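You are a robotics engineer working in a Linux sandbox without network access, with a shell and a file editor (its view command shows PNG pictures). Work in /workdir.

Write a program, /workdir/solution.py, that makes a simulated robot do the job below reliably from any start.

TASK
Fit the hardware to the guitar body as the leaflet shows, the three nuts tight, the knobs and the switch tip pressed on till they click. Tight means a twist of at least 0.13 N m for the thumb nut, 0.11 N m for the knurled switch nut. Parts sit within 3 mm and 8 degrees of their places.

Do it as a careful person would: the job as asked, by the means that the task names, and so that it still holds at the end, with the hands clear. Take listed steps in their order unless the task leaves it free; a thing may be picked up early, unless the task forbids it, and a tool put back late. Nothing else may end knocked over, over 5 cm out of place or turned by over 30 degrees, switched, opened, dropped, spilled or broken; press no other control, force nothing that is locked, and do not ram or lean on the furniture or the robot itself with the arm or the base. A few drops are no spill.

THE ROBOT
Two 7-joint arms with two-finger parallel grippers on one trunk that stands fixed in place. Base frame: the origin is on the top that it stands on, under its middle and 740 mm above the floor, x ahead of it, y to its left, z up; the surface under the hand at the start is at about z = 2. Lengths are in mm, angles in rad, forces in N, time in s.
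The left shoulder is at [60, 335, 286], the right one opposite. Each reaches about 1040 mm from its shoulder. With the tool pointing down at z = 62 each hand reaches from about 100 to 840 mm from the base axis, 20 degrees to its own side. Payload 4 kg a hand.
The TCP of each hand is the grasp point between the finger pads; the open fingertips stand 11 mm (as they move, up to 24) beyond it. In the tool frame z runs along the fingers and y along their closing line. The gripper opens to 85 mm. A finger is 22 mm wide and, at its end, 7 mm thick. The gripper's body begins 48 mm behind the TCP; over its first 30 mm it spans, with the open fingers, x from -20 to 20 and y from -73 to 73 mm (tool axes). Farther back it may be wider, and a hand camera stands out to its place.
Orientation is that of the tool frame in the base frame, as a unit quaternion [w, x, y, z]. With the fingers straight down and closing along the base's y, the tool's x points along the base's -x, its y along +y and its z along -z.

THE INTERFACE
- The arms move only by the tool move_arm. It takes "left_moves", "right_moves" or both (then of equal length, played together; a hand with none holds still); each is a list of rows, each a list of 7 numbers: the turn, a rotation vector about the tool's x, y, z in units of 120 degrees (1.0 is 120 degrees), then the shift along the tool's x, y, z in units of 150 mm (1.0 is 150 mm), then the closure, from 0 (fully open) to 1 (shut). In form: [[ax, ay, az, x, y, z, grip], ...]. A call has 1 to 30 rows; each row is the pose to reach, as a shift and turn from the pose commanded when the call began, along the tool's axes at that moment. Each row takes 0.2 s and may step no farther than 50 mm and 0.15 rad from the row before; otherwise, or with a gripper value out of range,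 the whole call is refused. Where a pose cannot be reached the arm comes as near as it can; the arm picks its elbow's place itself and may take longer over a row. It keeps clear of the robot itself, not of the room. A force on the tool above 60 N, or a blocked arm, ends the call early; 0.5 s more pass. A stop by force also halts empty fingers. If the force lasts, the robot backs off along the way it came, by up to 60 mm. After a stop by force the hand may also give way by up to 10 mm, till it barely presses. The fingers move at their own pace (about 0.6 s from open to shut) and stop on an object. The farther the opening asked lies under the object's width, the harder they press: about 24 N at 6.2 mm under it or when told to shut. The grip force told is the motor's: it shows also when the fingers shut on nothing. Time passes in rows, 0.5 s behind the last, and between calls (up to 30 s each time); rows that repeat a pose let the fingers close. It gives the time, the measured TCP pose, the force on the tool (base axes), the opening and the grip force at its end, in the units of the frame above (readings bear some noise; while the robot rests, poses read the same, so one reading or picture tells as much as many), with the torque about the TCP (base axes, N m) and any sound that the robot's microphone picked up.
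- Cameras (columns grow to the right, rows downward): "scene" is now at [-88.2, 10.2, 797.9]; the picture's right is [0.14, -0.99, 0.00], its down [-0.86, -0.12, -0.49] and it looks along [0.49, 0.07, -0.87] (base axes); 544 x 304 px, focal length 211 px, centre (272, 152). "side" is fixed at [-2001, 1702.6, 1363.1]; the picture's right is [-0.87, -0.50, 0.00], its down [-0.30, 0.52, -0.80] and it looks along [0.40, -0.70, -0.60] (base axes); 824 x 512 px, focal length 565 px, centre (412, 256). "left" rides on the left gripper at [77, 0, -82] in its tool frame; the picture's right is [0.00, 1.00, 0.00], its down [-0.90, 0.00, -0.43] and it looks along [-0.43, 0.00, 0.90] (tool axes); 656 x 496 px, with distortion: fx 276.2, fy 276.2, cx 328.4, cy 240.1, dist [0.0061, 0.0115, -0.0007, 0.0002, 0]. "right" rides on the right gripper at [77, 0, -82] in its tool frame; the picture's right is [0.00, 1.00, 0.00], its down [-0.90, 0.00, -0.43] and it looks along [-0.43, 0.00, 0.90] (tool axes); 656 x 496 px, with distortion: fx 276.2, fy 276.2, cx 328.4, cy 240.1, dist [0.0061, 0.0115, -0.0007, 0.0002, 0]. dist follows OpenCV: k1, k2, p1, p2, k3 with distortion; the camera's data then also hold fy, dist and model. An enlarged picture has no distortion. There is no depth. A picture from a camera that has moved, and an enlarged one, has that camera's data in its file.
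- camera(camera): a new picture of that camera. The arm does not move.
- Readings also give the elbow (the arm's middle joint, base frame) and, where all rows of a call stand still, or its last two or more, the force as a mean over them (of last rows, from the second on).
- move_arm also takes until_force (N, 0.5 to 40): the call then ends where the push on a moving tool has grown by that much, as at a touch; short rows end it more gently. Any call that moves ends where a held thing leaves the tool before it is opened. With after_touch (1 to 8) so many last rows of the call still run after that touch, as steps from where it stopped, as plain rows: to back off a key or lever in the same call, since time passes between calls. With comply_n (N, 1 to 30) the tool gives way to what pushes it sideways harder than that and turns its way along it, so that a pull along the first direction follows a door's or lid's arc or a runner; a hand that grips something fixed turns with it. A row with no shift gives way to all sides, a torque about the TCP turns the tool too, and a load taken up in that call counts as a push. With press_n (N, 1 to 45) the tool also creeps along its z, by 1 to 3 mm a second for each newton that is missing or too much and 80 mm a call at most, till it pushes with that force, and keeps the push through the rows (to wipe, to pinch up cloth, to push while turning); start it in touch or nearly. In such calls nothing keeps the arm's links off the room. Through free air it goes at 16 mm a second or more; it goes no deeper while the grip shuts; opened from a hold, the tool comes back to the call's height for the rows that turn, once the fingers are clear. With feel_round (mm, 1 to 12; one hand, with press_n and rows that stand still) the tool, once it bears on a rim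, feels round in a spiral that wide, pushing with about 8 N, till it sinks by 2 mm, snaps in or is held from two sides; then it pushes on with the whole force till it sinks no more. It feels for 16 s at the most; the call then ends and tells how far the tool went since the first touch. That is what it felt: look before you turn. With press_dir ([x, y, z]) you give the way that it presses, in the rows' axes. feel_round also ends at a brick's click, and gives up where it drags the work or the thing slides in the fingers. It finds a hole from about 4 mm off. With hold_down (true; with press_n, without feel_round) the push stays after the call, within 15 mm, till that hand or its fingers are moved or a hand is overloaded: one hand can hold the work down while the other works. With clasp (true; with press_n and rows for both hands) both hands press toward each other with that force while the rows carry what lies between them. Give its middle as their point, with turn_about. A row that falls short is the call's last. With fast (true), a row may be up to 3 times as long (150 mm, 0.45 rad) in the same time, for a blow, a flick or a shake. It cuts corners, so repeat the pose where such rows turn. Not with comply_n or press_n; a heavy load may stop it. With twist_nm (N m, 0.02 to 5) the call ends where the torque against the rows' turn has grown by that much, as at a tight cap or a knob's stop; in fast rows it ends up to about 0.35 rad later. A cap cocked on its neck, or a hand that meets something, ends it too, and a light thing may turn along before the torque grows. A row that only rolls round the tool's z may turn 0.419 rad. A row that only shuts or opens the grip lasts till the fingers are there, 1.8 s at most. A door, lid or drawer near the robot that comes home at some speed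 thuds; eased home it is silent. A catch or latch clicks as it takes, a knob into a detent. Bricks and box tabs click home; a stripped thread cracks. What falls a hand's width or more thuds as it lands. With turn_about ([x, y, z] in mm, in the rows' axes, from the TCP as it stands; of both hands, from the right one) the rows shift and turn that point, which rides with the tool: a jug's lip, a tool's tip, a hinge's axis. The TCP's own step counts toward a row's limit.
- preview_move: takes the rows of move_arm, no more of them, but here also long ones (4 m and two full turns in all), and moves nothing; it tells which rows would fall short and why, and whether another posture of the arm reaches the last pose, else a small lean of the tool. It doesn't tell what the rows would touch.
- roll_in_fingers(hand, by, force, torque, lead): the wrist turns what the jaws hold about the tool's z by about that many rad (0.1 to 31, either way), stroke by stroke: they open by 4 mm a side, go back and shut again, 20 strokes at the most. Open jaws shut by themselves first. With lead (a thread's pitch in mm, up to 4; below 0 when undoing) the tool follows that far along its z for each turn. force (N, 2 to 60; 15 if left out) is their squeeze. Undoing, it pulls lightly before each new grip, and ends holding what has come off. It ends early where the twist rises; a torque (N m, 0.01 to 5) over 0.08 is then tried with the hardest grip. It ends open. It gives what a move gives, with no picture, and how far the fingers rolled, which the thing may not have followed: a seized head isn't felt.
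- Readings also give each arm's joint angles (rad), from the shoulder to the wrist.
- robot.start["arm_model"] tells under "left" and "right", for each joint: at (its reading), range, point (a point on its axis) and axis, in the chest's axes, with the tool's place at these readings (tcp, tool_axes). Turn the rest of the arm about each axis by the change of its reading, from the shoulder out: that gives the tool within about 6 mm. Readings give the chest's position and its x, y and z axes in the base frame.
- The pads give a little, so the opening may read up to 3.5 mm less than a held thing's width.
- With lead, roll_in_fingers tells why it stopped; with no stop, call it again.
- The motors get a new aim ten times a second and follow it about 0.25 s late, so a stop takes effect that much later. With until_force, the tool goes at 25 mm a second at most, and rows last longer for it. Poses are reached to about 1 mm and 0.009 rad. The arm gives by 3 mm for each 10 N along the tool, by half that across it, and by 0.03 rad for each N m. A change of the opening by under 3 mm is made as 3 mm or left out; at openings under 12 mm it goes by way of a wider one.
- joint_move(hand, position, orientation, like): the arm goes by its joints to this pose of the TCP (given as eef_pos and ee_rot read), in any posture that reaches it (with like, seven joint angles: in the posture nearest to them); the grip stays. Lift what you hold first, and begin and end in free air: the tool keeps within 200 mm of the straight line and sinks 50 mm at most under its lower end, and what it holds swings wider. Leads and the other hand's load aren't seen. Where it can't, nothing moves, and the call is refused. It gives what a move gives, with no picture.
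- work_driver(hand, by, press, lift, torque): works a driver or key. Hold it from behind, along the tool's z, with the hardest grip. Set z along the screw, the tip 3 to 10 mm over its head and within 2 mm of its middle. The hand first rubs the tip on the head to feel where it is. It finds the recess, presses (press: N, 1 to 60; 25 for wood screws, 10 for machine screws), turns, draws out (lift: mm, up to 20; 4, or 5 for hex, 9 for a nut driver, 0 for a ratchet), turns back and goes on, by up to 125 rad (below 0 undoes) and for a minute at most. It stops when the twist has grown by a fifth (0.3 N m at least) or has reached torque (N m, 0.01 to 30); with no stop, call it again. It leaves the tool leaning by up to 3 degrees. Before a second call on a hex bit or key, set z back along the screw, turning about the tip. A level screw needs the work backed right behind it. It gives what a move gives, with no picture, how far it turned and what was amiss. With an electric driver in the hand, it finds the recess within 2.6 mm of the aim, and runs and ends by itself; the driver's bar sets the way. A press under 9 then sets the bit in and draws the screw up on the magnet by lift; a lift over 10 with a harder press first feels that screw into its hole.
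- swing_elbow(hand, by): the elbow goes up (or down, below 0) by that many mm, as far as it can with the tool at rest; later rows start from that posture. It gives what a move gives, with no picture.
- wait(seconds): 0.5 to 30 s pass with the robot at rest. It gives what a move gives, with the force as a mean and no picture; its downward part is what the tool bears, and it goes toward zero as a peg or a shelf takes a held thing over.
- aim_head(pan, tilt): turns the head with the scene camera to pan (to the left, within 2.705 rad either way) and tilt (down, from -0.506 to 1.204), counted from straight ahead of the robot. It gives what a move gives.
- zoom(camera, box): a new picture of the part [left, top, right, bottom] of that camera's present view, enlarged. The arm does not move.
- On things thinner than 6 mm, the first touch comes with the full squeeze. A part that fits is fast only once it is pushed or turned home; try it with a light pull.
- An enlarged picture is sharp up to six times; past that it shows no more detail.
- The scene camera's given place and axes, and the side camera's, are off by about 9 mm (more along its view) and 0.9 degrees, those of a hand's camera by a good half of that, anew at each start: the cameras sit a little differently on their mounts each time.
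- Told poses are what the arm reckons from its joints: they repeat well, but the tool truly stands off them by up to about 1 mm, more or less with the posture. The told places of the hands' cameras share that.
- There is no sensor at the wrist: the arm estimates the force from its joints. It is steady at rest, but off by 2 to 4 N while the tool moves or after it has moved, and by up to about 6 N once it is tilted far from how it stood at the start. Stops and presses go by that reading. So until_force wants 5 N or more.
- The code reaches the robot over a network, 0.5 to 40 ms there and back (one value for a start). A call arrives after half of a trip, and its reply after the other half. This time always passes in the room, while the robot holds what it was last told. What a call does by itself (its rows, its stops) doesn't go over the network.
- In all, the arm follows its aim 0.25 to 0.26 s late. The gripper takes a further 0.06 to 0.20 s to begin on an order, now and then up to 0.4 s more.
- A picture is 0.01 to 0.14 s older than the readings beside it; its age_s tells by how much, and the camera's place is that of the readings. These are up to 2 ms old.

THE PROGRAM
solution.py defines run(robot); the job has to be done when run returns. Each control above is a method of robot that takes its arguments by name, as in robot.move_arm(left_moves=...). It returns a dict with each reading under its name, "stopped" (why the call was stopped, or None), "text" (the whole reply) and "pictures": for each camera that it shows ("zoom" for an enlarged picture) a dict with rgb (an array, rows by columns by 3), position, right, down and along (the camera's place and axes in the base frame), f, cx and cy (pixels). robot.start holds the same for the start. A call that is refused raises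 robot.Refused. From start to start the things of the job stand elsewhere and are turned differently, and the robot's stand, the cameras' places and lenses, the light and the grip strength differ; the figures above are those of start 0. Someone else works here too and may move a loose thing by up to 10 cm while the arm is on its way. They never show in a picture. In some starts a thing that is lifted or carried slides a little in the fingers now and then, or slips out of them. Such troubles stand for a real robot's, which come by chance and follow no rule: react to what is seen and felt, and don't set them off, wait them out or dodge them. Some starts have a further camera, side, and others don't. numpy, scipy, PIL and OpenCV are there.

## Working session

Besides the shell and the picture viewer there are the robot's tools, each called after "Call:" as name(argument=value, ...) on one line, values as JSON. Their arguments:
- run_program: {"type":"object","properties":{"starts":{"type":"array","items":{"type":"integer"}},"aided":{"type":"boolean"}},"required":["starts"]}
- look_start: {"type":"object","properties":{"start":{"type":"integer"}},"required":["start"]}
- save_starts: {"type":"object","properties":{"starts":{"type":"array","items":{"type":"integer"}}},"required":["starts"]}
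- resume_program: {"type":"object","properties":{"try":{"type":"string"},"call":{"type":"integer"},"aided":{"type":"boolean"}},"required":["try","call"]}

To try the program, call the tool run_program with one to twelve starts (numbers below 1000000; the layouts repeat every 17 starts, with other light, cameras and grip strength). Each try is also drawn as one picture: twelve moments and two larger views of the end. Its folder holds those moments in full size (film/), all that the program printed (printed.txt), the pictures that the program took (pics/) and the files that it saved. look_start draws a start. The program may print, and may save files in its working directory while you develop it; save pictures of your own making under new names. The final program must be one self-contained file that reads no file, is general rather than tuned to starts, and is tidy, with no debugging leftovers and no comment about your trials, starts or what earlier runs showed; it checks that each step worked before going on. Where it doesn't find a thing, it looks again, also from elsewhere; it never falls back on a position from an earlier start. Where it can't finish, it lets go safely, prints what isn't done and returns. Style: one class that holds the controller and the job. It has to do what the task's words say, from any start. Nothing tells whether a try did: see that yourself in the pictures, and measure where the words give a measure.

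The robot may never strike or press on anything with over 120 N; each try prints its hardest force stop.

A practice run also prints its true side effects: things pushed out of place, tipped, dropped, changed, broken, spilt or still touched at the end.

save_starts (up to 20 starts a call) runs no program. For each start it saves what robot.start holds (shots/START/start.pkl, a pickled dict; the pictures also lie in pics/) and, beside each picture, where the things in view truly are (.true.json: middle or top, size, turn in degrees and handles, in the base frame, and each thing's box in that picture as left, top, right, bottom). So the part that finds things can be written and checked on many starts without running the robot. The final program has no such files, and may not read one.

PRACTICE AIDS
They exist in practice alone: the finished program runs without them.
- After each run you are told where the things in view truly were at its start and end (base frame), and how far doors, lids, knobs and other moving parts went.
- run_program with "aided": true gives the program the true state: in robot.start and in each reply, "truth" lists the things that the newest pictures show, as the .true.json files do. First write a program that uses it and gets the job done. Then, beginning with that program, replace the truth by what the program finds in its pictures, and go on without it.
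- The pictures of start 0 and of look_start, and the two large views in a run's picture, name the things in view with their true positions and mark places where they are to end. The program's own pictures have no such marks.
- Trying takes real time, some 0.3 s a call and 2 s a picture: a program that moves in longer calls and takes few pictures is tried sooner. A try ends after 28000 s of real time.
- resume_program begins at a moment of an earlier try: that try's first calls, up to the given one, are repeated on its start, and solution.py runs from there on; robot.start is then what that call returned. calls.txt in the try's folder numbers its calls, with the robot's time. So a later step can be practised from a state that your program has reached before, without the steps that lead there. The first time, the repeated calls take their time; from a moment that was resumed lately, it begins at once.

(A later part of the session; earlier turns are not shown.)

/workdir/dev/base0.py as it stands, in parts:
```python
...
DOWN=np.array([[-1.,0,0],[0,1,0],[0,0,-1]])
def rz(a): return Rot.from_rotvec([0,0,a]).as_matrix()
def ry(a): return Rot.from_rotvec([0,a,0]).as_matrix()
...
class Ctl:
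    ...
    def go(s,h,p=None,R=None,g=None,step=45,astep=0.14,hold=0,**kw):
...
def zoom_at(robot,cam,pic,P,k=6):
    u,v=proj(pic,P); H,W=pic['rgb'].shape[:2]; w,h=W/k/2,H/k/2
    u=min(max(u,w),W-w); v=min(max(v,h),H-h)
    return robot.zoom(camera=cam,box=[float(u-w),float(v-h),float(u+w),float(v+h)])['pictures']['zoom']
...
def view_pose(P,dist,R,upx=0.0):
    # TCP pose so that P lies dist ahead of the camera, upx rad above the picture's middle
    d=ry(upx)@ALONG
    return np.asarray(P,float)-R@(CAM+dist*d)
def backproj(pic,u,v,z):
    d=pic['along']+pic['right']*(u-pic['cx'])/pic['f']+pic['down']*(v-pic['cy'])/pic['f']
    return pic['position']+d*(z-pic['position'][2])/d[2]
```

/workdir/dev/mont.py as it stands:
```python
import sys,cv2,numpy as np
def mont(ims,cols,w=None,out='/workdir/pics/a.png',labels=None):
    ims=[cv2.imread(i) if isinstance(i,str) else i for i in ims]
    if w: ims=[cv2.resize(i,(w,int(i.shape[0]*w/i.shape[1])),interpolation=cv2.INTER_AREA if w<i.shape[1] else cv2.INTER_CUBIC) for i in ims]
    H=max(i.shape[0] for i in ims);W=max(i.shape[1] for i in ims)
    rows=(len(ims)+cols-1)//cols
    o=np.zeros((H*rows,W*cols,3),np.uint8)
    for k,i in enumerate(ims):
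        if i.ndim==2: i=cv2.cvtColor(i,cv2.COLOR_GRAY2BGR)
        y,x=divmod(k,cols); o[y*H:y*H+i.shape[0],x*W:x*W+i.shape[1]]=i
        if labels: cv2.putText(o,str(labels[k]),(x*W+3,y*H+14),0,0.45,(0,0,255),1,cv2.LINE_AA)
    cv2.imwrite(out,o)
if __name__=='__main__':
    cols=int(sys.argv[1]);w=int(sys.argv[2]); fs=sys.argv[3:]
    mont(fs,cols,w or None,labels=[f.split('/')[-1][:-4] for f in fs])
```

Call:
run_program(starts=[0,17,34])

```text
start 0: the program ran to its end; ended at 25 s after 28 calls; force stops 0; side effects: none; picture: runs/006_start0/film.png
truly, at the start (base frame, mm): guitar body middle [365.0, 7.0, 37.0], turned -90.0 degrees; humbucker middle [565.0, -281.0, 13.0], turned 40.0 degrees; pickup ring middle [361.0, -260.0, 22.0], turned -179.0 degrees; humbucker middle [208.0, -295.0, 26.0], turned 55.0 degrees; pickup ring middle [446.0, -422.0, 15.0], turned 22.0 degrees; bridge post middle [362.0, 259.0, 20.0], turned -51.0 degrees; bridge middle [164.0, 357.0, 7.0], turned -163.0 degrees; tailpiece middle [282.0, 469.0, 7.0], turned 136.0 degrees; switch ring middle [483.0, -279.0, 27.0], turned -90.0 degrees; thumb nut middle [155.0, 195.0, 6.0], turned -21.0 degrees; black volume knob middle [293.0, 346.0, 27.0], turned -16.0 degrees; cream tone knob middle [565.0, 312.0, 9.0], turned 156.0 degrees; thumb nut middle [182.0, 128.0, 6.0], turned -76.0 degrees; black volume knob middle [413.0, 245.0, 10.0], turned 122.0 degrees; cream tone knob middle [253.0, 335.0, 27.0], turned 21.0 degrees; knurled switch nut middle [216.0, -409.0, 4.0], turned -21.0 degrees
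truly, at the end (base frame, mm): guitar body middle [365.0, 7.0, 37.0], turned -90.0 degrees; humbucker middle [565.0, -281.0, 13.0], turned 40.0 degrees; pickup ring middle [361.0, -260.0, 22.0], turned -179.0 degrees; bridge post middle [113.0, 160.0, 16.0], turned -146.0 degrees; humbucker middle [208.0, -295.0, 26.0], turned 55.0 degrees; pickup ring middle [446.0, -422.0, 15.0], turned 22.0 degrees; bridge post middle [362.0, 259.0, 20.0], turned -51.0 degrees; bridge middle [164.0, 357.0, 7.0], turned -163.0 degrees; tailpiece middle [282.0, 469.0, 7.0], turned 136.0 degrees; switch ring middle [483.0, -279.0, 27.0], turned -90.0 degrees; thumb nut middle [155.0, 195.0, 6.0], turned -21.0 degrees; black volume knob middle [293.0, 346.0, 27.0], turned -16.0 degrees; cream tone knob middle [565.0, 312.0, 9.0], turned 156.0 degrees; thumb nut middle [182.0, 128.0, 6.0], turned -76.0 degrees; black volume knob middle [413.0, 245.0, 10.0], turned 122.0 degrees; cream tone knob middle [253.0, 335.0, 27.0], turned 21.0 degrees

start 17: the program ran to its end; ended at 25 s after 28 calls; force stops 0; side effects: none; picture: runs/006_start17/film.png
truly, at the start (base frame, mm): guitar body middle [365.0, 7.0, 37.0], turned -90.0 degrees; humbucker middle [565.0, -281.0, 13.0], turned 40.0 degrees; pickup ring middle [361.0, -260.0, 22.0], turned -179.0 degrees; humbucker middle [208.0, -295.0, 26.0], turned 55.0 degrees; pickup ring middle [446.0, -422.0, 15.0], turned 22.0 degrees; bridge post middle [362.0, 259.0, 20.0], turned -51.0 degrees; bridge middle [164.0, 357.0, 7.0], turned -163.0 degrees; tailpiece middle [282.0, 469.0, 7.0], turned 136.0 degrees; switch ring middle [483.0, -279.0, 27.0], turned -90.0 degrees; cream tone knob middle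 [565.0, 312.0, 9.0], turned 156.0 degrees; black volume knob middle [413.0, 245.0, 10.0], turned 122.0 degrees; knurled switch nut middle [216.0, -409.0, 4.0], turned -21.0 degrees; switch tip middle [452.0, -235.0, 6.0], turned 78.0 degrees; guitar leaflet middle [634.0, 10.0, 133.0], turned -90.0 degrees; knob board middle [375.0, 335.0, 9.0], turned -90.0 degrees; pickup board middle [375.0, -315.0, 16.0], turned -90.0 degrees
truly, at the end (base frame, mm): guitar body middle [365.0, 7.0, 37.0], turned -90.0 degrees; humbucker middle [565.0, -281.0, 13.0], turned 40.0 degrees; pickup ring middle [361.0, -260.0, 22.0], turned -179.0 degrees; bridge post middle [113.0, 160.0, 16.0], turned -146.0 degrees; humbucker middle [208.0, -295.0, 26.0], turned 55.0 degrees; pickup ring middle [446.0, -422.0, 15.0], turned 22.0 degrees; bridge post middle [362.0, 259.0, 20.0], turned -51.0 degrees; bridge middle [164.0, 357.0, 7.0], turned -163.0 degrees; tailpiece middle [282.0, 469.0, 7.0], turned 136.0 degrees; switch ring middle [483.0, -279.0, 27.0], turned -90.0 degrees; thumb nut middle [155.0, 195.0, 6.0], turned -21.0 degrees; black volume knob middle [293.0, 346.0, 27.0], turned -16.0 degrees; cream tone knob middle [565.0, 312.0, 9.0], turned 156.0 degrees; thumb nut middle [182.0, 128.0, 6.0], turned -76.0 degrees; black volume knob middle [413.0, 245.0, 10.0], turned 122.0 degrees; cream tone knob middle [253.0, 335.0, 27.0], turned 21.0 degrees

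start 34: the program ran to its end; ended at 24 s after 28 calls; force stops 0; side effects: none; picture: runs/006_start34/film.png
truly, at the start (base frame, mm): guitar body middle [364.0, 7.0, 37.0], turned -90.0 degrees; humbucker middle [565.0, -281.0, 13.0], turned 40.0 degrees; pickup ring middle [361.0, -260.0, 22.0], turned -179.0 degrees; humbucker middle [209.0, -295.0, 26.0], turned 55.0 degrees; pickup ring middle [446.0, -422.0, 15.0], turned 22.0 degrees; bridge post middle [362.0, 259.0, 20.0], turned -51.0 degrees; bridge middle [164.0, 357.0, 7.0], turned -163.0 degrees; tailpiece middle [282.0, 469.0, 7.0], turned 136.0 degrees; switch ring middle [483.0, -279.0, 27.0], turned -90.0 degrees; black volume knob middle [293.0, 346.0, 27.0], turned -16.0 degrees; cream tone knob middle [565.0, 312.0, 9.0], turned 156.0 degrees; black volume knob middle [413.0, 245.0, 10.0], turned 122.0 degrees; cream tone knob middle [253.0, 335.0, 27.0], turned 21.0 degrees; switch tip middle [452.0, -235.0, 6.0], turned 78.0 degrees; knob board middle [375.0, 335.0, 9.0], turned -90.0 degrees; pickup board middle [375.0, -315.0, 16.0], turned -90.0 degrees
truly, at the end (base frame, mm): guitar body middle [364.0, 7.0, 37.0], turned -90.0 degrees; humbucker middle [565.0, -281.0, 13.0], turned 40.0 degrees; pickup ring middle [361.0, -260.0, 22.0], turned -179.0 degrees; bridge post middle [113.0, 160.0, 16.0], turned -146.0 degrees; humbucker middle [209.0, -295.0, 26.0], turned 55.0 degrees; pickup ring middle [446.0, -422.0, 15.0], turned 22.0 degrees; bridge post middle [362.0, 259.0, 20.0], turned -51.0 degrees; bridge middle [164.0, 357.0, 7.0], turned -163.0 degrees; tailpiece middle [282.0, 469.0, 7.0], turned 136.0 degrees; switch ring middle [483.0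, -279.0, 27.0], turned -90.0 degrees; thumb nut middle [155.0, 195.0, 6.0], turned -21.0 degrees; black volume knob middle [293.0, 346.0, 27.0], turned -16.0 degrees; cream tone knob middle [565.0, 312.0, 9.0], turned 156.0 degrees; thumb nut middle [182.0, 128.0, 6.0], turned -76.0 degrees; black volume knob middle [413.0, 245.0, 10.0], turned 122.0 degrees; cream tone knob middle [253.0, 335.0, 27.0], turned 21.0 degrees
```

```bash
cd /workdir; ls runs/; ls -l --time-style=full-iso runs/00[678]*/calls.txt; python3 dev/mont.py 3 600 runs/006*/pics/*zoom.png
```

```text
002_start0
003_start0
004_start0
005_start0
006_start0
006_start17
006_start34
-rw-r--r-- 1 agent agent 451 1970-01-01 00:00:00.000000000 +0000 runs/006_start0/calls.txt
-rw-r--r-- 1 agent agent 451 1970-01-01 00:00:00.000000000 +0000 runs/006_start17/calls.txt
-rw-r--r-- 1 agent agent 451 1970-01-01 00:00:00.000000000 +0000 runs/006_start34/calls.txt
```

View /workdir/pics/a.png

```text
read_image /workdir/pics/a.png failed: ret.returncode=1, ret.stderr=b'convert: the picture is 1800x5508 pixels; each side may be at most 4096\n'
```

```bash
cd /workdir; python3 dev/mont.py 3 600 runs/006_start0/pics/*zoom.png
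```

```text
(no output)
```

View /workdir/pics/a.png

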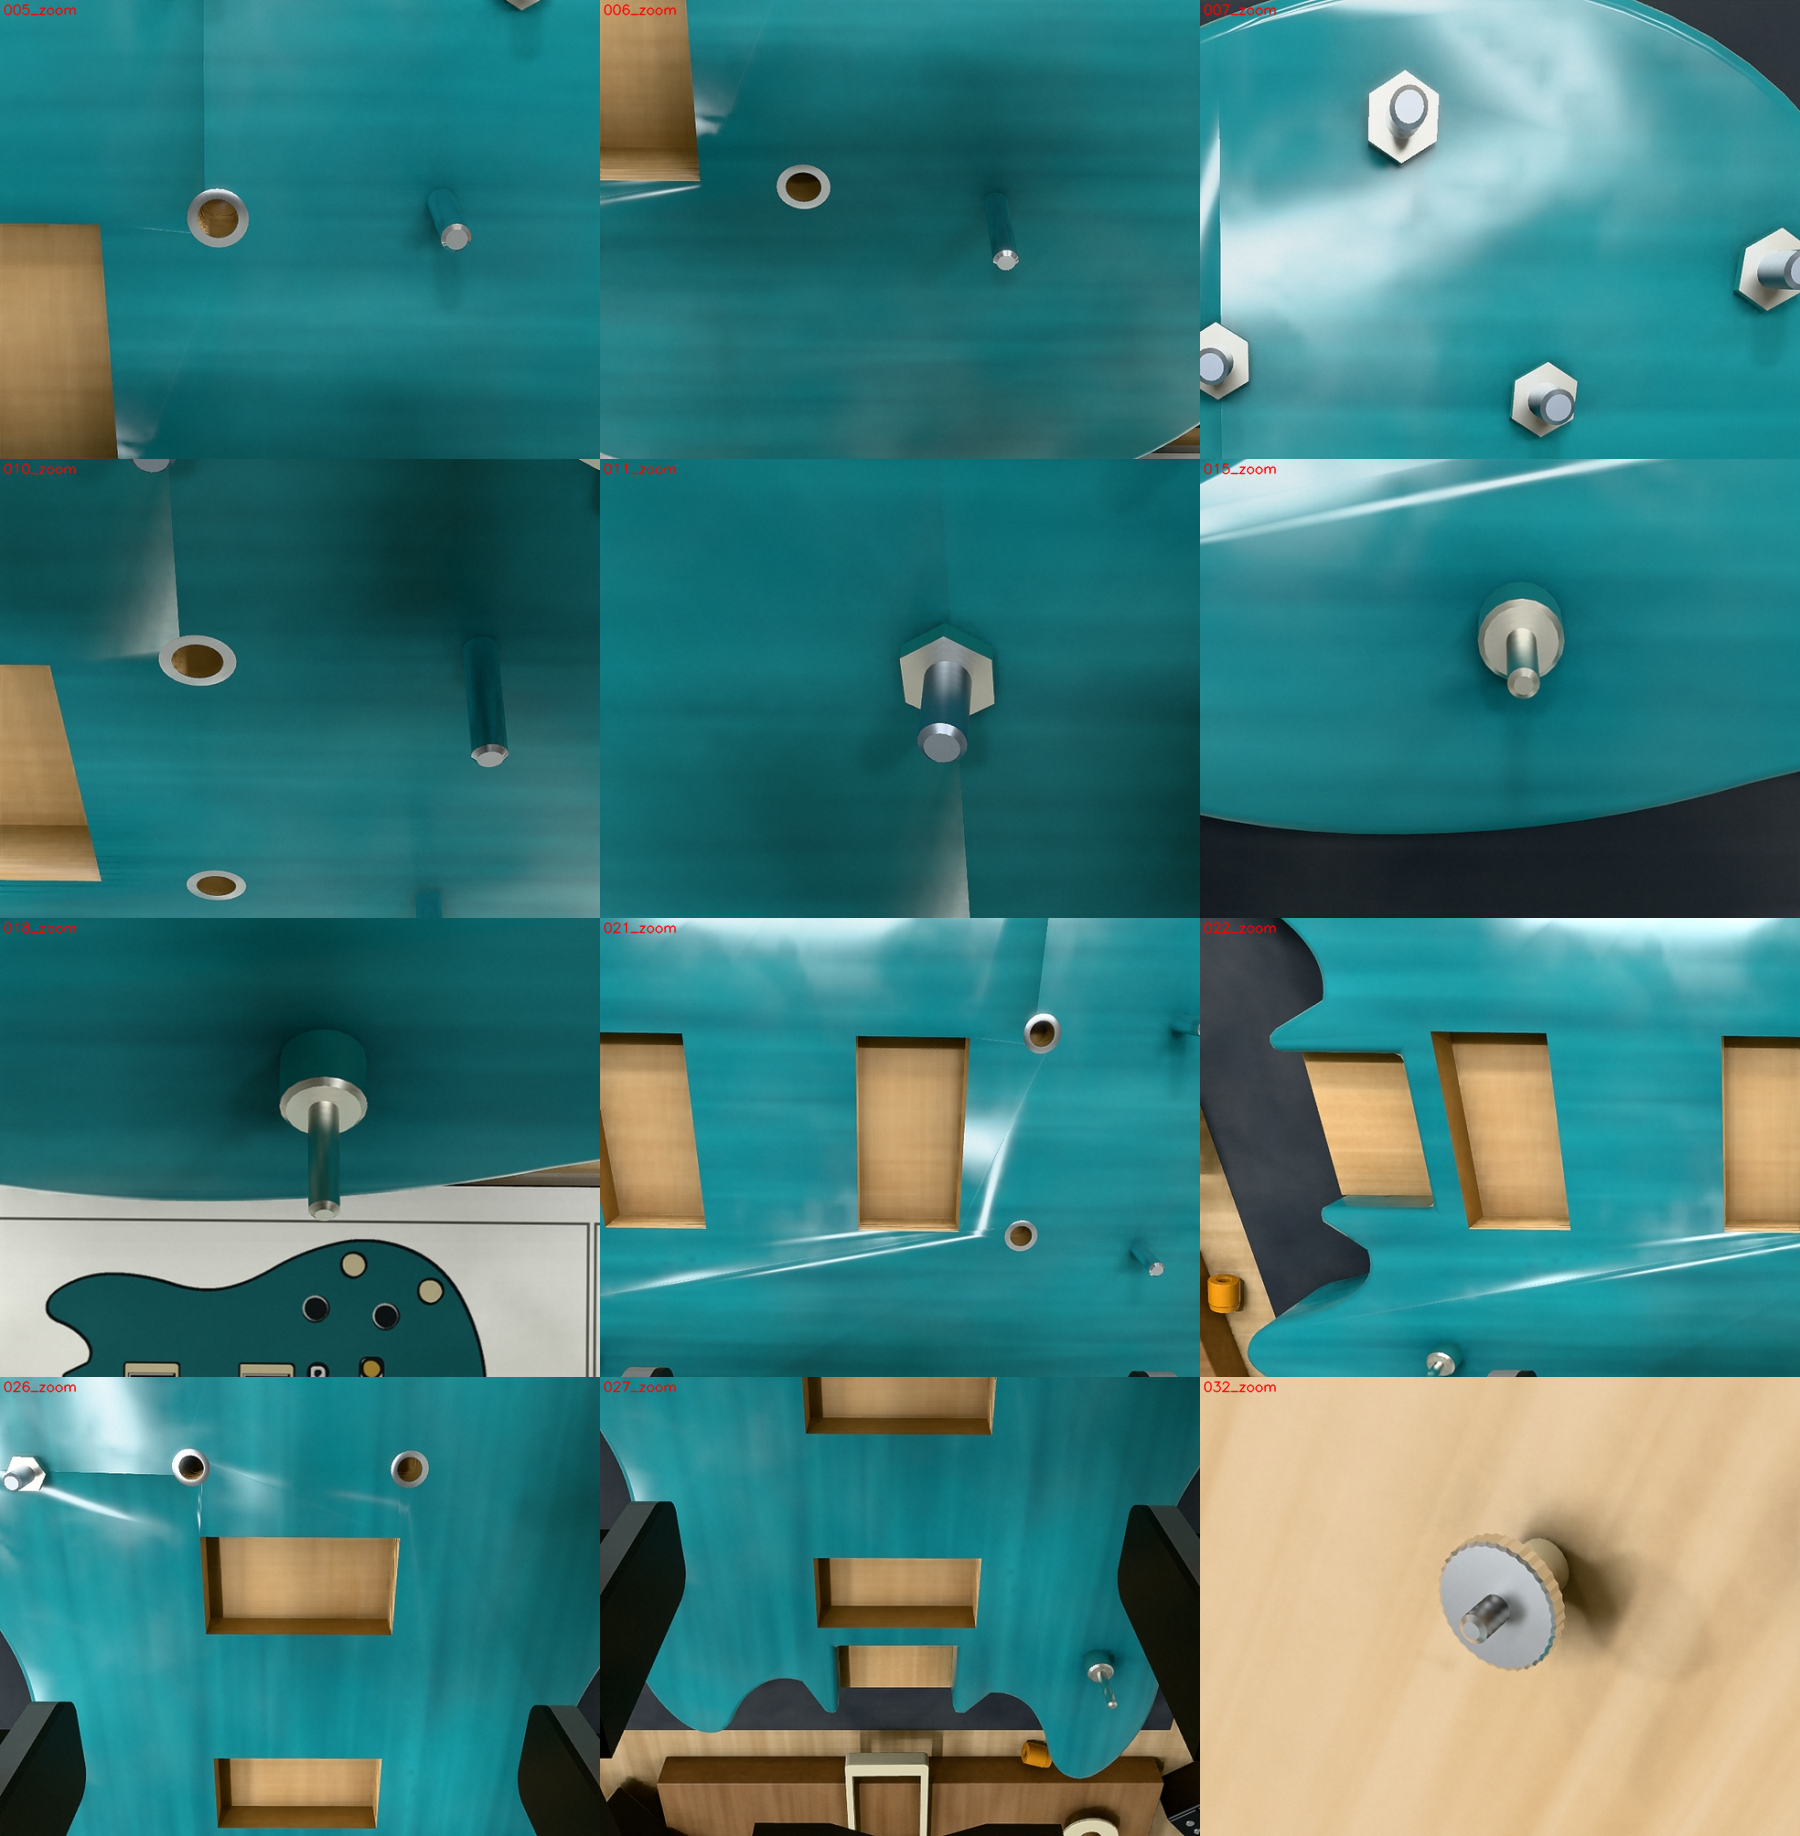

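```bash
cd /workdir; cat > dev/meas.py <<'EOF'
import sys; sys.path.insert(0,'/workdir/dev')
exec(open('/workdir/dev/base0.py').read())
from mont import mont
from scipy.optimize import least_squares
def prep(rgb):
    g=np.log(rgb.astype(np.float32)+16)
    f=np.dstack([g.mean(2),1.5*(g[...,0]-g[...,1]),1.0*(g[...,1]-g[...,2])])
    return cv2.GaussianBlur(f,(0,0),0.8)
def cam(pic,corr):
    A=np.stack([pic['right'],pic['down'],pic['along']],1)
    A=Rot.from_matrix(A).as_matrix()
    return pic['position']+A@corr[:3], A@Rot.from_rotvec(corr[3:]/1000).as_matrix()
def pr(pic,corr,P):
    o,A=cam(pic,corr); d=(P-o)@A
    return d[:,:2]/d[:,2:]*pic['f']+[pic['cx']-0.5,pic['cy']-0.5]
def circle(c,r,n=40):
    a=np.arange(n)*2*np.pi/n
    return np.c_[c[0]+r*np.cos(a),c[1]+r*np.sin(a),np.full(n,c[2])],np.c_[-np.sin(a),np.cos(a),0*a]
def line(a,b,n=20):
    a=np.array(a,float);b=np.array(b,float);t=np.linspace(0.04,0.96,n)[:,None]
    return a+(b-a)*t,np.tile((b-a)/np.linalg.norm(b-a),(n,1))
def rect(c,w,h,n=20):
    k=[(-1,-1),(1,-1),(1,1),(-1,1),(-1,-1)]
    L=[line([c[0]+a[0]*w/2,c[1]+a[1]*h/2,c[2]],[c[0]+b[0]*w/2,c[1]+b[1]*h/2,c[2]],n) for a,b in zip(k,k[1:])]
    return cat(L)
def cat(L): return np.vstack([l[0] for l in L]),np.vstack([l[1] for l in L])
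def search(F,uv,n,rng,sig=None):
    s=np.arange(-rng-1,rng+1.01,0.5)
    Q=(uv[:,None]+n[:,None]*s[None,:,None]).astype(np.float32)
    v=cv2.remap(F,Q[...,0],Q[...,1],cv2.INTER_LINEAR,borderMode=cv2.BORDER_REPLICATE)
    g=np.linalg.norm(v[:,2:]-v[:,:-2],axis=2); s=s[1:-1]
    pk=(g[:,1:-1]>=g[:,2:])&(g[:,1:-1]>=g[:,:-2])
    sc=np.where(pk,g[:,1:-1]**0.7*np.exp(-0.5*(s[1:-1]/(sig or rng*0.7))**2),0)
    i=sc.argmax(1)+1; k=np.arange(len(uv))
    a,b,c=g[k,i-1],g[k,i],g[k,i+1]
    d=s[i]+0.25*(a-c)/np.minimum(a-2*b+c,-1e-6)
    ok=(uv[:,0]>3)&(uv[:,1]>3)&(uv[:,0]<F.shape[1]-4)&(uv[:,1]<F.shape[0]-4)&(sc.max(1)>0)&(b>0.03)
    return d,b,ok
def bundle(pics,model,x0,prior,rngs):
    # model(x,i)->(corr,P,T)
    x=x0.copy(); Fs=[prep(p['rgb']) for p in pics]
    for rng in rngs:
        obs=[]
        for i,p in enumerate(pics):
            corr,P,T=model(x,i); uv=pr(p,corr,P); t=pr(p,corr,P+0.1*T)-uv; t/=np.linalg.norm(t,axis=1)[:,None]+1e-9; n=t[:,::-1]*[1,-1]
            d,b,ok=search(Fs[i],uv,n,max(2,rng*p['f']/200))
            obs.append((ok,(uv+n*d[:,None])[ok],n[ok]))
        def res(x):
            r=[]
            for i,p in enumerate(pics):
                corr,P,T=model(x,i); ok,q,n=obs[i]
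                r.append(((pr(p,corr,P[ok])-q)*n).sum(1))
            return np.concatenate(r)
        for it in range(4):
            r=res(x); J=np.stack([(res(x+1e-3*e)-r)/1e-3 for e in np.eye(len(x))],1) if it==0 else J
            w=1/(1+(r/max(0.5,rng*2))**2)
            x=x-np.linalg.solve(J.T@(J*w[:,None])+np.diag(1/prior**2),J.T@(w*r)+(x-x0)/prior**2)
    return x,np.median(np.abs(res(x)))
def draw(pics,model,x):
    out=[]
    for i,p in enumerate(pics):
        corr,P,T=model(x,i); im=p['rgb'][...,::-1].copy()
        for u in pr(p,corr,P):
            if np.abs(u).max()<2000: cv2.circle(im,tuple((u*16).astype(int)),16,(0,0,255),-1,cv2.LINE_AA,4)
        out.append(im)
    return out
EOF
cat > dev/m1.py <<'EOF'
exec(open('/workdir/dev/meas.py').read())
o=pickle.load(open('runs/006_start0/close.pkl','rb'))
pics=[x[2] for x in o]
def tri(obs):
    A=np.zeros((3,3));b=np.zeros(3)
    for i,u,v in obs:
        p=pics[i]; u=(u-600*(i%3))*656/600; v=(v-459*(i//3))*656/600
        d=p['along']+p['right']*(u-p['cx'])/p['f']+p['down']*(v-p['cy'])/p['f']; d/=np.linalg.norm(d)
        M=np.eye(3)-np.outer(d,d);A+=M;b+=M@p['position']
    return np.linalg.solve(A,b)
def bp(i,u,v,z): return backproj(pics[i],(u-600*(i%3))*656/600,(v-459*(i//3))*656/600,z)
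print('b1',tri([(0,218,218),(3,197,660),(7,1042,1033)]),tri([(0,218,218),(9,190,1467)]))
print('b2',tri([(1,803,187),(3,216,885),(7,1020,1235)]))
print('s1',tri([(0,456,237),(3,490,759)]))
print('pot',tri([(2,1213,367),(4,942,747)]))
print('sw',tri([(5,1524,684),(6,323,1214)]),tri([(5,1521,640),(6,323,1108)]))
for n,a in dict(b1=(0,218,218,46),b2=(1,803,187,46),s1=(0,456,237,68),s2=(1,1006,260,68),p1=(2,1409,106,62),p3=(2,1213,367,62),p4=(2,1558,408,62),p2=(2,1782,269,48),c=(7,857,1036,46),c2=(7,969,1038,46),c3=(7,958,1231,46),c4=(8,1431,1032,46),c5=(8,1547,1034,46),c6=(8,1570,1230,46)).items(): print(n,bp(*a))
EOF
python3 dev/m1.py
```

```text
b1 [326.67  68.08  42.2 ] [327.53  68.02  36.21]
b2 [399.94  67.12  42.19]
s1 [320.47 113.02  66.71]
pot [271.21  67.46  58.85]
sw [ 453.82 -112.18   70.24] [ 453.72 -112.17   53.73]
b1 [324.16  68.63  46.  ]
b2 [396.2   67.66  46.  ]
s1 [319.98 112.88  68.  ]
s2 [399.02 112.12  68.  ]
p1 [234.93  98.29  62.  ]
p3 [270.96  67.78  62.  ]
p4 [277.33 124.53  62.  ]
p2 [256.61 163.25  48.  ]
c [328.1    5.65  46.  ]
c2 [328.61  42.7   46.  ]
c3 [397.17  42.1   46.  ]
c4 [327.21 -89.84  46.  ]
c5 [327.71 -51.93  46.  ]
c6 [396.49 -53.17  46.  ]
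```

```bash
cd /workdir; cat > dev/m2.py <<'EOF'
exec(open('/workdir/dev/meas.py').read())
D=dict(bx=364.,by=24.,yaw=-90.,top=42.,cw=39.,cl=72.,c2=97.,bX=-43.,bY=37.,br=4.,bR=6.5,bz=42.3,sX=-89.,sY=41.,sz=66.,sr=2.,
 p1X=-74.,p1Y=-129.,p2X=-138.,p2Y=-108.,p3X=-43.,p3Y=-93.,p4X=-100.,p4Y=-87.,pz=59.,pr=2.4,wX=136.,wY=90.,wz=72.,wr=1.2,wbz=54.,wbr=5.)
names=list(D)
for st in(0,17,34):
    o=pickle.load(open(f'runs/006_start{st}/close.pkl','rb'))[:11]
    pics=[x[2] for x in o]
    def model(x,i):
        d=dict(zip(names,x[6:])); globals().update({'_'+k:v for k,v in d.items()})
        L=[rect([0,0,_top],_cw,_cl,40),rect([_c2,0,_top],_cw,_cl,40)]
        for s in(-1,1): L+=[circle([_bX,s*_bY,_bz],_br),circle([_bX,s*_bY,_bz],_bR),circle([_sX,s*_sY,_sz],_sr)]
        for k in'1234': L+=[circle([d[f'p{k}X'],d[f'p{k}Y'],_pz],_pr)]
        L+=[circle([_wX,_wY,_wz],_wr),circle([_wX,_wY,_wbz],_wbr)]
        P,T=cat(L); R=rz(np.radians(_yaw))
        return x[:6],P@R.T+[_bx,_by,0],T@R.T
    x0=np.r_[np.zeros(6),list(D.values())]
    prior=np.r_[[4,4,4,8,8,8],np.full(len(D),3.)]
    x,e=bundle(pics,model,x0,prior,[4,3,2,1.5,1,0.6,0.4,0.3])
    print(e,x[:6],' '.join(f'{k}={v:.2f}' for k,v in zip(names,x[6:])))
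    if st==0: mont(draw(pics,model,x)[:9],3,500)
EOF
time python3 dev/m2.py
```

```text
0.29499835751955894 [-2.08  5.34 -6.42  7.54  9.5  -8.32] bx=365.03 by=23.55 yaw=-89.93 top=45.83 cw=39.32 cl=71.40 c2=98.23 bX=-42.95 bY=37.01 br=5.31 bR=5.32 bz=46.09 sX=-90.38 sY=41.15 sz=67.22 sr=2.85 p1X=-74.56 p1Y=-131.40 p2X=-140.37 p2Y=-108.41 p3X=-42.27 p3Y=-93.21 p4X=-103.17 p4Y=-86.46 pz=60.58 pr=2.99 wX=136.08 wY=91.46 wz=74.36 wr=1.80 wbz=54.33 wbr=5.87
0.46978340625580206 [  3.45   1.21  -3.66   6.97 -10.84 -11.86] bx=367.36 by=22.49 yaw=-89.88 top=37.53 cw=36.25 cl=79.10 c2=101.17 bX=-45.48 bY=38.37 br=3.69 bR=5.95 bz=40.06 sX=-94.25 sY=42.18 sz=62.64 sr=2.39 p1X=-75.85 p1Y=-134.12 p2X=-141.30 p2Y=-112.44 p3X=-44.05 p3Y=-97.80 p4X=-103.36 p4Y=-93.46 pz=61.13 pr=3.29 wX=132.85 wY=90.06 wz=69.71 wr=0.67 wbz=53.36 wbr=6.38
0.585655332216862 [  7.07   6.14  -5.24  31.48 -22.37  14.42] bx=363.81 by=22.86 yaw=-90.79 top=43.23 cw=38.84 cl=78.10 c2=95.80 bX=-45.13 bY=38.13 br=0.56 bR=4.82 bz=42.59 sX=-93.60 sY=40.41 sz=66.05 sr=4.38 p1X=-75.47 p1Y=-131.11 p2X=-139.88 p2Y=-107.85 p3X=-45.38 p3Y=-94.49 p4X=-102.38 p4Y=-89.01 pz=59.37 pr=1.64 wX=131.10 wY=90.76 wz=73.12 wr=-0.00 wbz=54.28 wbr=3.55
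real	0m20.191s
user	0m23.333s
sys	0m0.760s
```

View /workdir/pics/a.png

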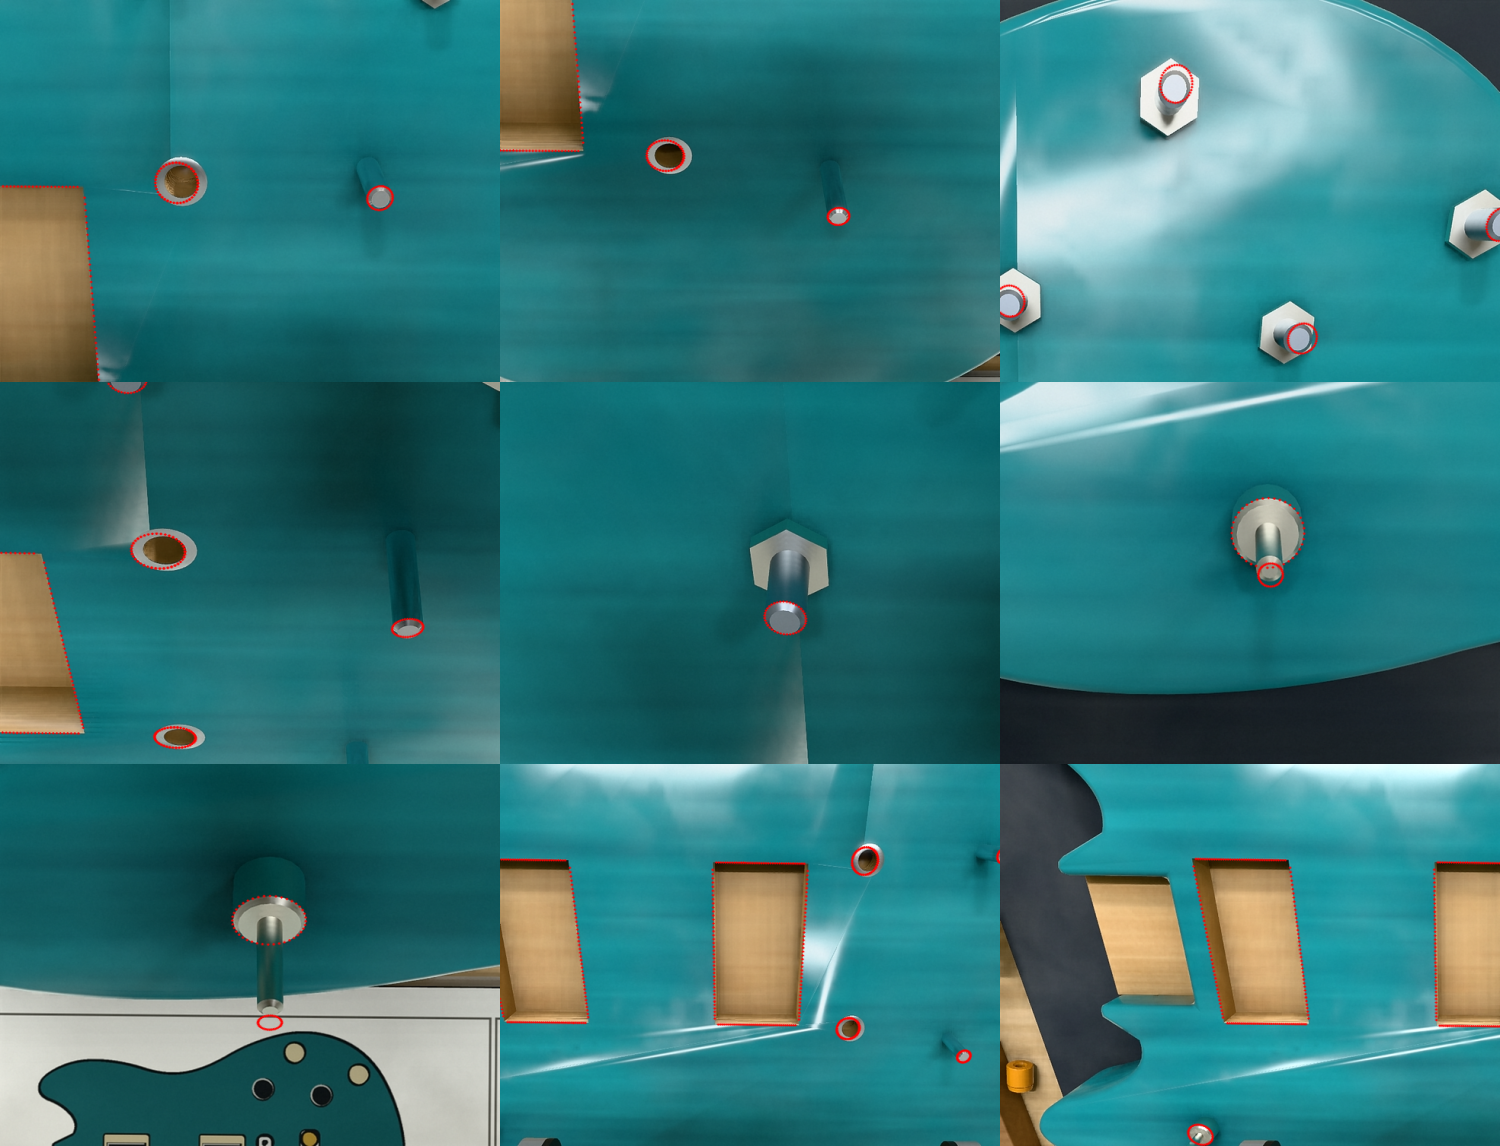

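```bash
cd /workdir; cat dev/base0.py > solution.py; cat >> solution.py <<'EOF'
def run(robot):
    import os
    print(os.cpu_count())
    c=Ctl(robot)
    out=[];fing=[]
    def shot(h,P,R,dist,k,upx=0):
        p=view_pose(P,dist,R,upx)
        c.go(h,p,R,hold=4)
        pic=robot.camera(camera=h)['pictures'][h]
        z=zoom_at(robot,h,pic,P,k)
        out.append((h,P,z,c.last))
    c.go('right',[420,-400,300]); c.go('left',[420,400,300])
    for h,s in(('left',1),('right',-1)):
        for g,boxes in((0,[[130,270,290,391],[367,270,527,391]]),(0.5,[[230,255,426,403]]),(0.78,[[255,255,401,365]]),(1,[[255,255,401,365]])):
            c.go(h,[500,s*150,330],rz(0)@ry(-0.5)@DOWN,g=g,hold=8)
            for b in boxes:
                fing.append((h,g,robot.zoom(camera=h,box=b)['pictures']['zoom'],c.last))
        c.go(h,g=0)
        for yaw in(1.4,0.7,0,-0.7,-1.4):
            shot(h,[365,35,46],rz(yaw)@DOWN,230,2.6,0.2)
        shot(h,[365,-60,46],ry(-0.5)@DOWN,230,2.6,0.2)
        shot(h,[260,115,46],DOWN,230,3,0.2)
        shot(h,[260,115,46],rz(-s*1.2)@DOWN,230,3,0.0)
        shot(h,[430,-100,46],DOWN,230,3,0.2)
        shot(h,[430,-100,46],rz(-s*1.2)@DOWN,230,3,0.0)
        c.go(h,[420,s*400,300],DOWN)
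    pickle.dump((out,fing),open('close.pkl','wb'))
EOF
```

```text
(no output)
```

Call:
run_program(starts=[0,7,9])

```text
start 0: the program ran to its end; ended at 93 s after 84 calls; force stops 0; side effects: none; picture: runs/007_start0/film.png
truly, at the start (base frame, mm): guitar body middle [365.0, 7.0, 37.0], turned -90.0 degrees; humbucker middle [565.0, -281.0, 13.0], turned 40.0 degrees; pickup ring middle [361.0, -260.0, 22.0], turned -179.0 degrees; humbucker middle [208.0, -295.0, 26.0], turned 55.0 degrees; pickup ring middle [446.0, -422.0, 15.0], turned 22.0 degrees; bridge post middle [362.0, 259.0, 20.0], turned -51.0 degrees; bridge middle [164.0, 357.0, 7.0], turned -163.0 degrees; tailpiece middle [282.0, 469.0, 7.0], turned 136.0 degrees; switch ring middle [483.0, -279.0, 27.0], turned -90.0 degrees; thumb nut middle [155.0, 195.0, 6.0], turned -21.0 degrees; black volume knob middle [293.0, 346.0, 27.0], turned -16.0 degrees; cream tone knob middle [565.0, 312.0, 9.0], turned 156.0 degrees; thumb nut middle [182.0, 128.0, 6.0], turned -76.0 degrees; black volume knob middle [413.0, 245.0, 10.0], turned 122.0 degrees; cream tone knob middle [253.0, 335.0, 27.0], turned 21.0 degrees; knurled switch nut middle [216.0, -409.0, 4.0], turned -21.0 degrees
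truly, at the end (base frame, mm): guitar body middle [365.0, 7.0, 37.0], turned -90.0 degrees; humbucker middle [565.0, -281.0, 13.0], turned 40.0 degrees; pickup ring middle [361.0, -260.0, 22.0], turned -179.0 degrees; humbucker middle [208.0, -295.0, 26.0], turned 55.0 degrees; pickup ring middle [446.0, -422.0, 15.0], turned 22.0 degrees; bridge middle [164.0, 357.0, 7.0], turned -163.0 degrees; tailpiece middle [282.0, 469.0, 7.0], turned 136.0 degrees; switch ring middle [483.0, -279.0, 27.0], turned -90.0 degrees; cream tone knob middle [253.0, 335.0, 27.0], turned 21.0 degrees; knurled switch nut middle [216.0, -409.0, 4.0], turned -21.0 degrees; switch tip middle [452.0, -235.0, 6.0], turned 78.0 degrees; filter capacitor middle [435.0, 548.0, 50.0], turned -90.0 degrees; knob board middle [375.0, 335.0, 9.0], turned -90.0 degrees; pickup board middle [375.0, -315.0, 16.0], turned -90.0 degrees; valve shield middle [435.0, 616.0, 56.0], turned -90.0 degrees; valve shield middle [361.0, 616.0, 56.0], turned -90.0 degrees
2

start 7: the program ran to its end; ended at 94 s after 84 calls; force stops 0; side effects: none; picture: runs/007_start7/film.png
truly, at the start (base frame, mm): guitar body middle [365.0, 7.0, 37.0], turned -90.0 degrees; humbucker middle [562.0, -300.0, 13.0], turned 158.0 degrees; pickup ring middle [549.0, -433.0, 4.0], turned -92.0 degrees; humbucker middle [178.0, -265.0, 13.0], turned 135.0 degrees; pickup ring middle [312.0, -418.0, 4.0], turned 98.0 degrees; bridge post middle [301.0, 471.0, 16.0], turned 22.0 degrees; bridge middle [339.0, 337.0, 25.0], turned -82.0 degrees; tailpiece middle [460.0, 416.0, 7.0], turned 90.0 degrees; switch ring middle [483.0, -279.0, 27.0], turned -90.0 degrees; black volume knob middle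 [573.0, 295.0, 9.0], turned -42.0 degrees; cream tone knob middle [262.0, 343.0, 27.0], turned -75.0 degrees; thumb nut middle [528.0, 369.0, 24.0], turned -160.0 degrees; black volume knob middle [167.0, 117.0, 9.0], turned 72.0 degrees; cream tone knob middle [154.0, 354.0, 9.0], turned 148.0 degrees; knurled switch nut middle [428.0, -394.0, 9.0], turned -178.0 degrees; switch tip middle [510.0, -215.0, 8.0], turned 40.0 degrees
truly, at the end (base frame, mm): guitar body middle [365.0, 7.0, 37.0], turned -90.0 degrees; humbucker middle [562.0, -300.0, 13.0], turned 158.0 degrees; pickup ring middle [549.0, -433.0, 4.0], turned -92.0 degrees; humbucker middle [178.0, -265.0, 13.0], turned 135.0 degrees; pickup ring middle [312.0, -418.0, 4.0], turned 98.0 degrees; bridge middle [339.0, 337.0, 25.0], turned -82.0 degrees; tailpiece middle [460.0, 416.0, 7.0], turned 90.0 degrees; switch ring middle [483.0, -279.0, 27.0], turned -90.0 degrees; cream tone knob middle [262.0, 343.0, 27.0], turned -75.0 degrees; black volume knob middle [167.0, 117.0, 9.0], turned 72.0 degrees; cream tone knob middle [154.0, 354.0, 9.0], turned 148.0 degrees; knurled switch nut middle [428.0, -394.0, 9.0], turned -178.0 degrees; switch tip middle [510.0, -215.0, 8.0], turned 40.0 degrees; filter capacitor middle [435.0, 548.0, 50.0], turned -90.0 degrees; knob board middle [405.0, 325.0, 9.0], turned -86.0 degrees; pickup board middle [375.0, -315.0, 16.0], turned -90.0 degrees
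2

start 9: the program ran to its end; ended at 95 s after 84 calls; force stops 0; side effects: none; picture: runs/007_start9/film.png
truly, at the start (base frame, mm): guitar body middle [364.0, 7.0, 37.0], turned -90.0 degrees; humbucker middle [253.0, -332.0, 31.0], turned 3.0 degrees; pickup ring middle [319.0, -239.0, 17.0], turned -88.0 degrees; bridge post middle [434.0, 243.0, 16.0], turned 95.0 degrees; humbucker middle [587.0, -338.0, 13.0], turned -156.0 degrees; pickup ring middle [419.0, -427.0, 14.0], turned -7.0 degrees; bridge post middle [292.0, 253.0, 9.0], turned 173.0 degrees; bridge middle [354.0, 458.0, 7.0], turned -94.0 degrees; tailpiece middle [482.0, 379.0, 25.0], turned 15.0 degrees; switch ring middle [474.0, -281.0, 27.0], turned -89.0 degrees; thumb nut middle [340.0, 317.0, 24.0], turned 25.0 degrees; black volume knob middle [355.0, 270.0, 27.0], turned 91.0 degrees; cream tone knob middle [146.0, 427.0, 11.0], turned 58.0 degrees; thumb nut middle [427.0, 342.0, 24.0], turned 96.0 degrees; black volume knob middle [326.0, 399.0, 27.0], turned -31.0 degrees; cream tone knob middle [152.0, 167.0, 9.0], turned 156.0 degrees
truly, at the end (base frame, mm): guitar body middle [364.0, 7.0, 37.0], turned -90.0 degrees; humbucker middle [253.0, -332.0, 31.0], turned 3.0 degrees; pickup ring middle [319.0, -239.0, 17.0], turned -88.0 degrees; humbucker middle [587.0, -338.0, 13.0], turned -156.0 degrees; pickup ring middle [419.0, -427.0, 14.0], turned -7.0 degrees; bridge middle [354.0, 458.0, 7.0], turned -94.0 degrees; tailpiece middle [482.0, 379.0, 25.0], turned 15.0 degrees; switch ring middle [474.0, -281.0, 27.0], turned -89.0 degrees; black volume knob middle [355.0, 270.0, 27.0], turned 91.0 degrees; cream tone knob middle [146.0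, 427.0, 11.0], turned 58.0 degrees; black volume knob middle [326.0, 399.0, 27.0], turned -31.0 degrees; cream tone knob middle [152.0, 167.0, 9.0], turned 156.0 degrees; knurled switch nut middle [180.0, -324.0, 4.0], turned -76.0 degrees; switch tip middle [330.0, -429.0, 6.0], turned -76.0 degrees; filter capacitor middle [435.0, 548.0, 50.0], turned -90.0 degrees; knob board middle [357.0, 340.0, 9.0], turned -90.0 degrees
2
```

```bash
cd /workdir; cat runs/007_start0/printed.txt; python3 - <<'EOF'
import sys,pickle; sys.path.insert(0,'dev')
from mont import mont
o,f=pickle.load(open('runs/007_start0/close.pkl','rb'))
o2,f2=pickle.load(open('runs/007_start7/close.pkl','rb'))
mont([x[2]['rgb'][...,::-1] for x in f[:5]+f2[7:8]],3,600)
print([x[3][x[0]+'_grip_width'] for x in f])
EOF
```

```text
2
[85.1, 85.1, 42.4, 18.4, 0.0, 85.1, 85.1, 43.2, 19.2, 0.0]
```

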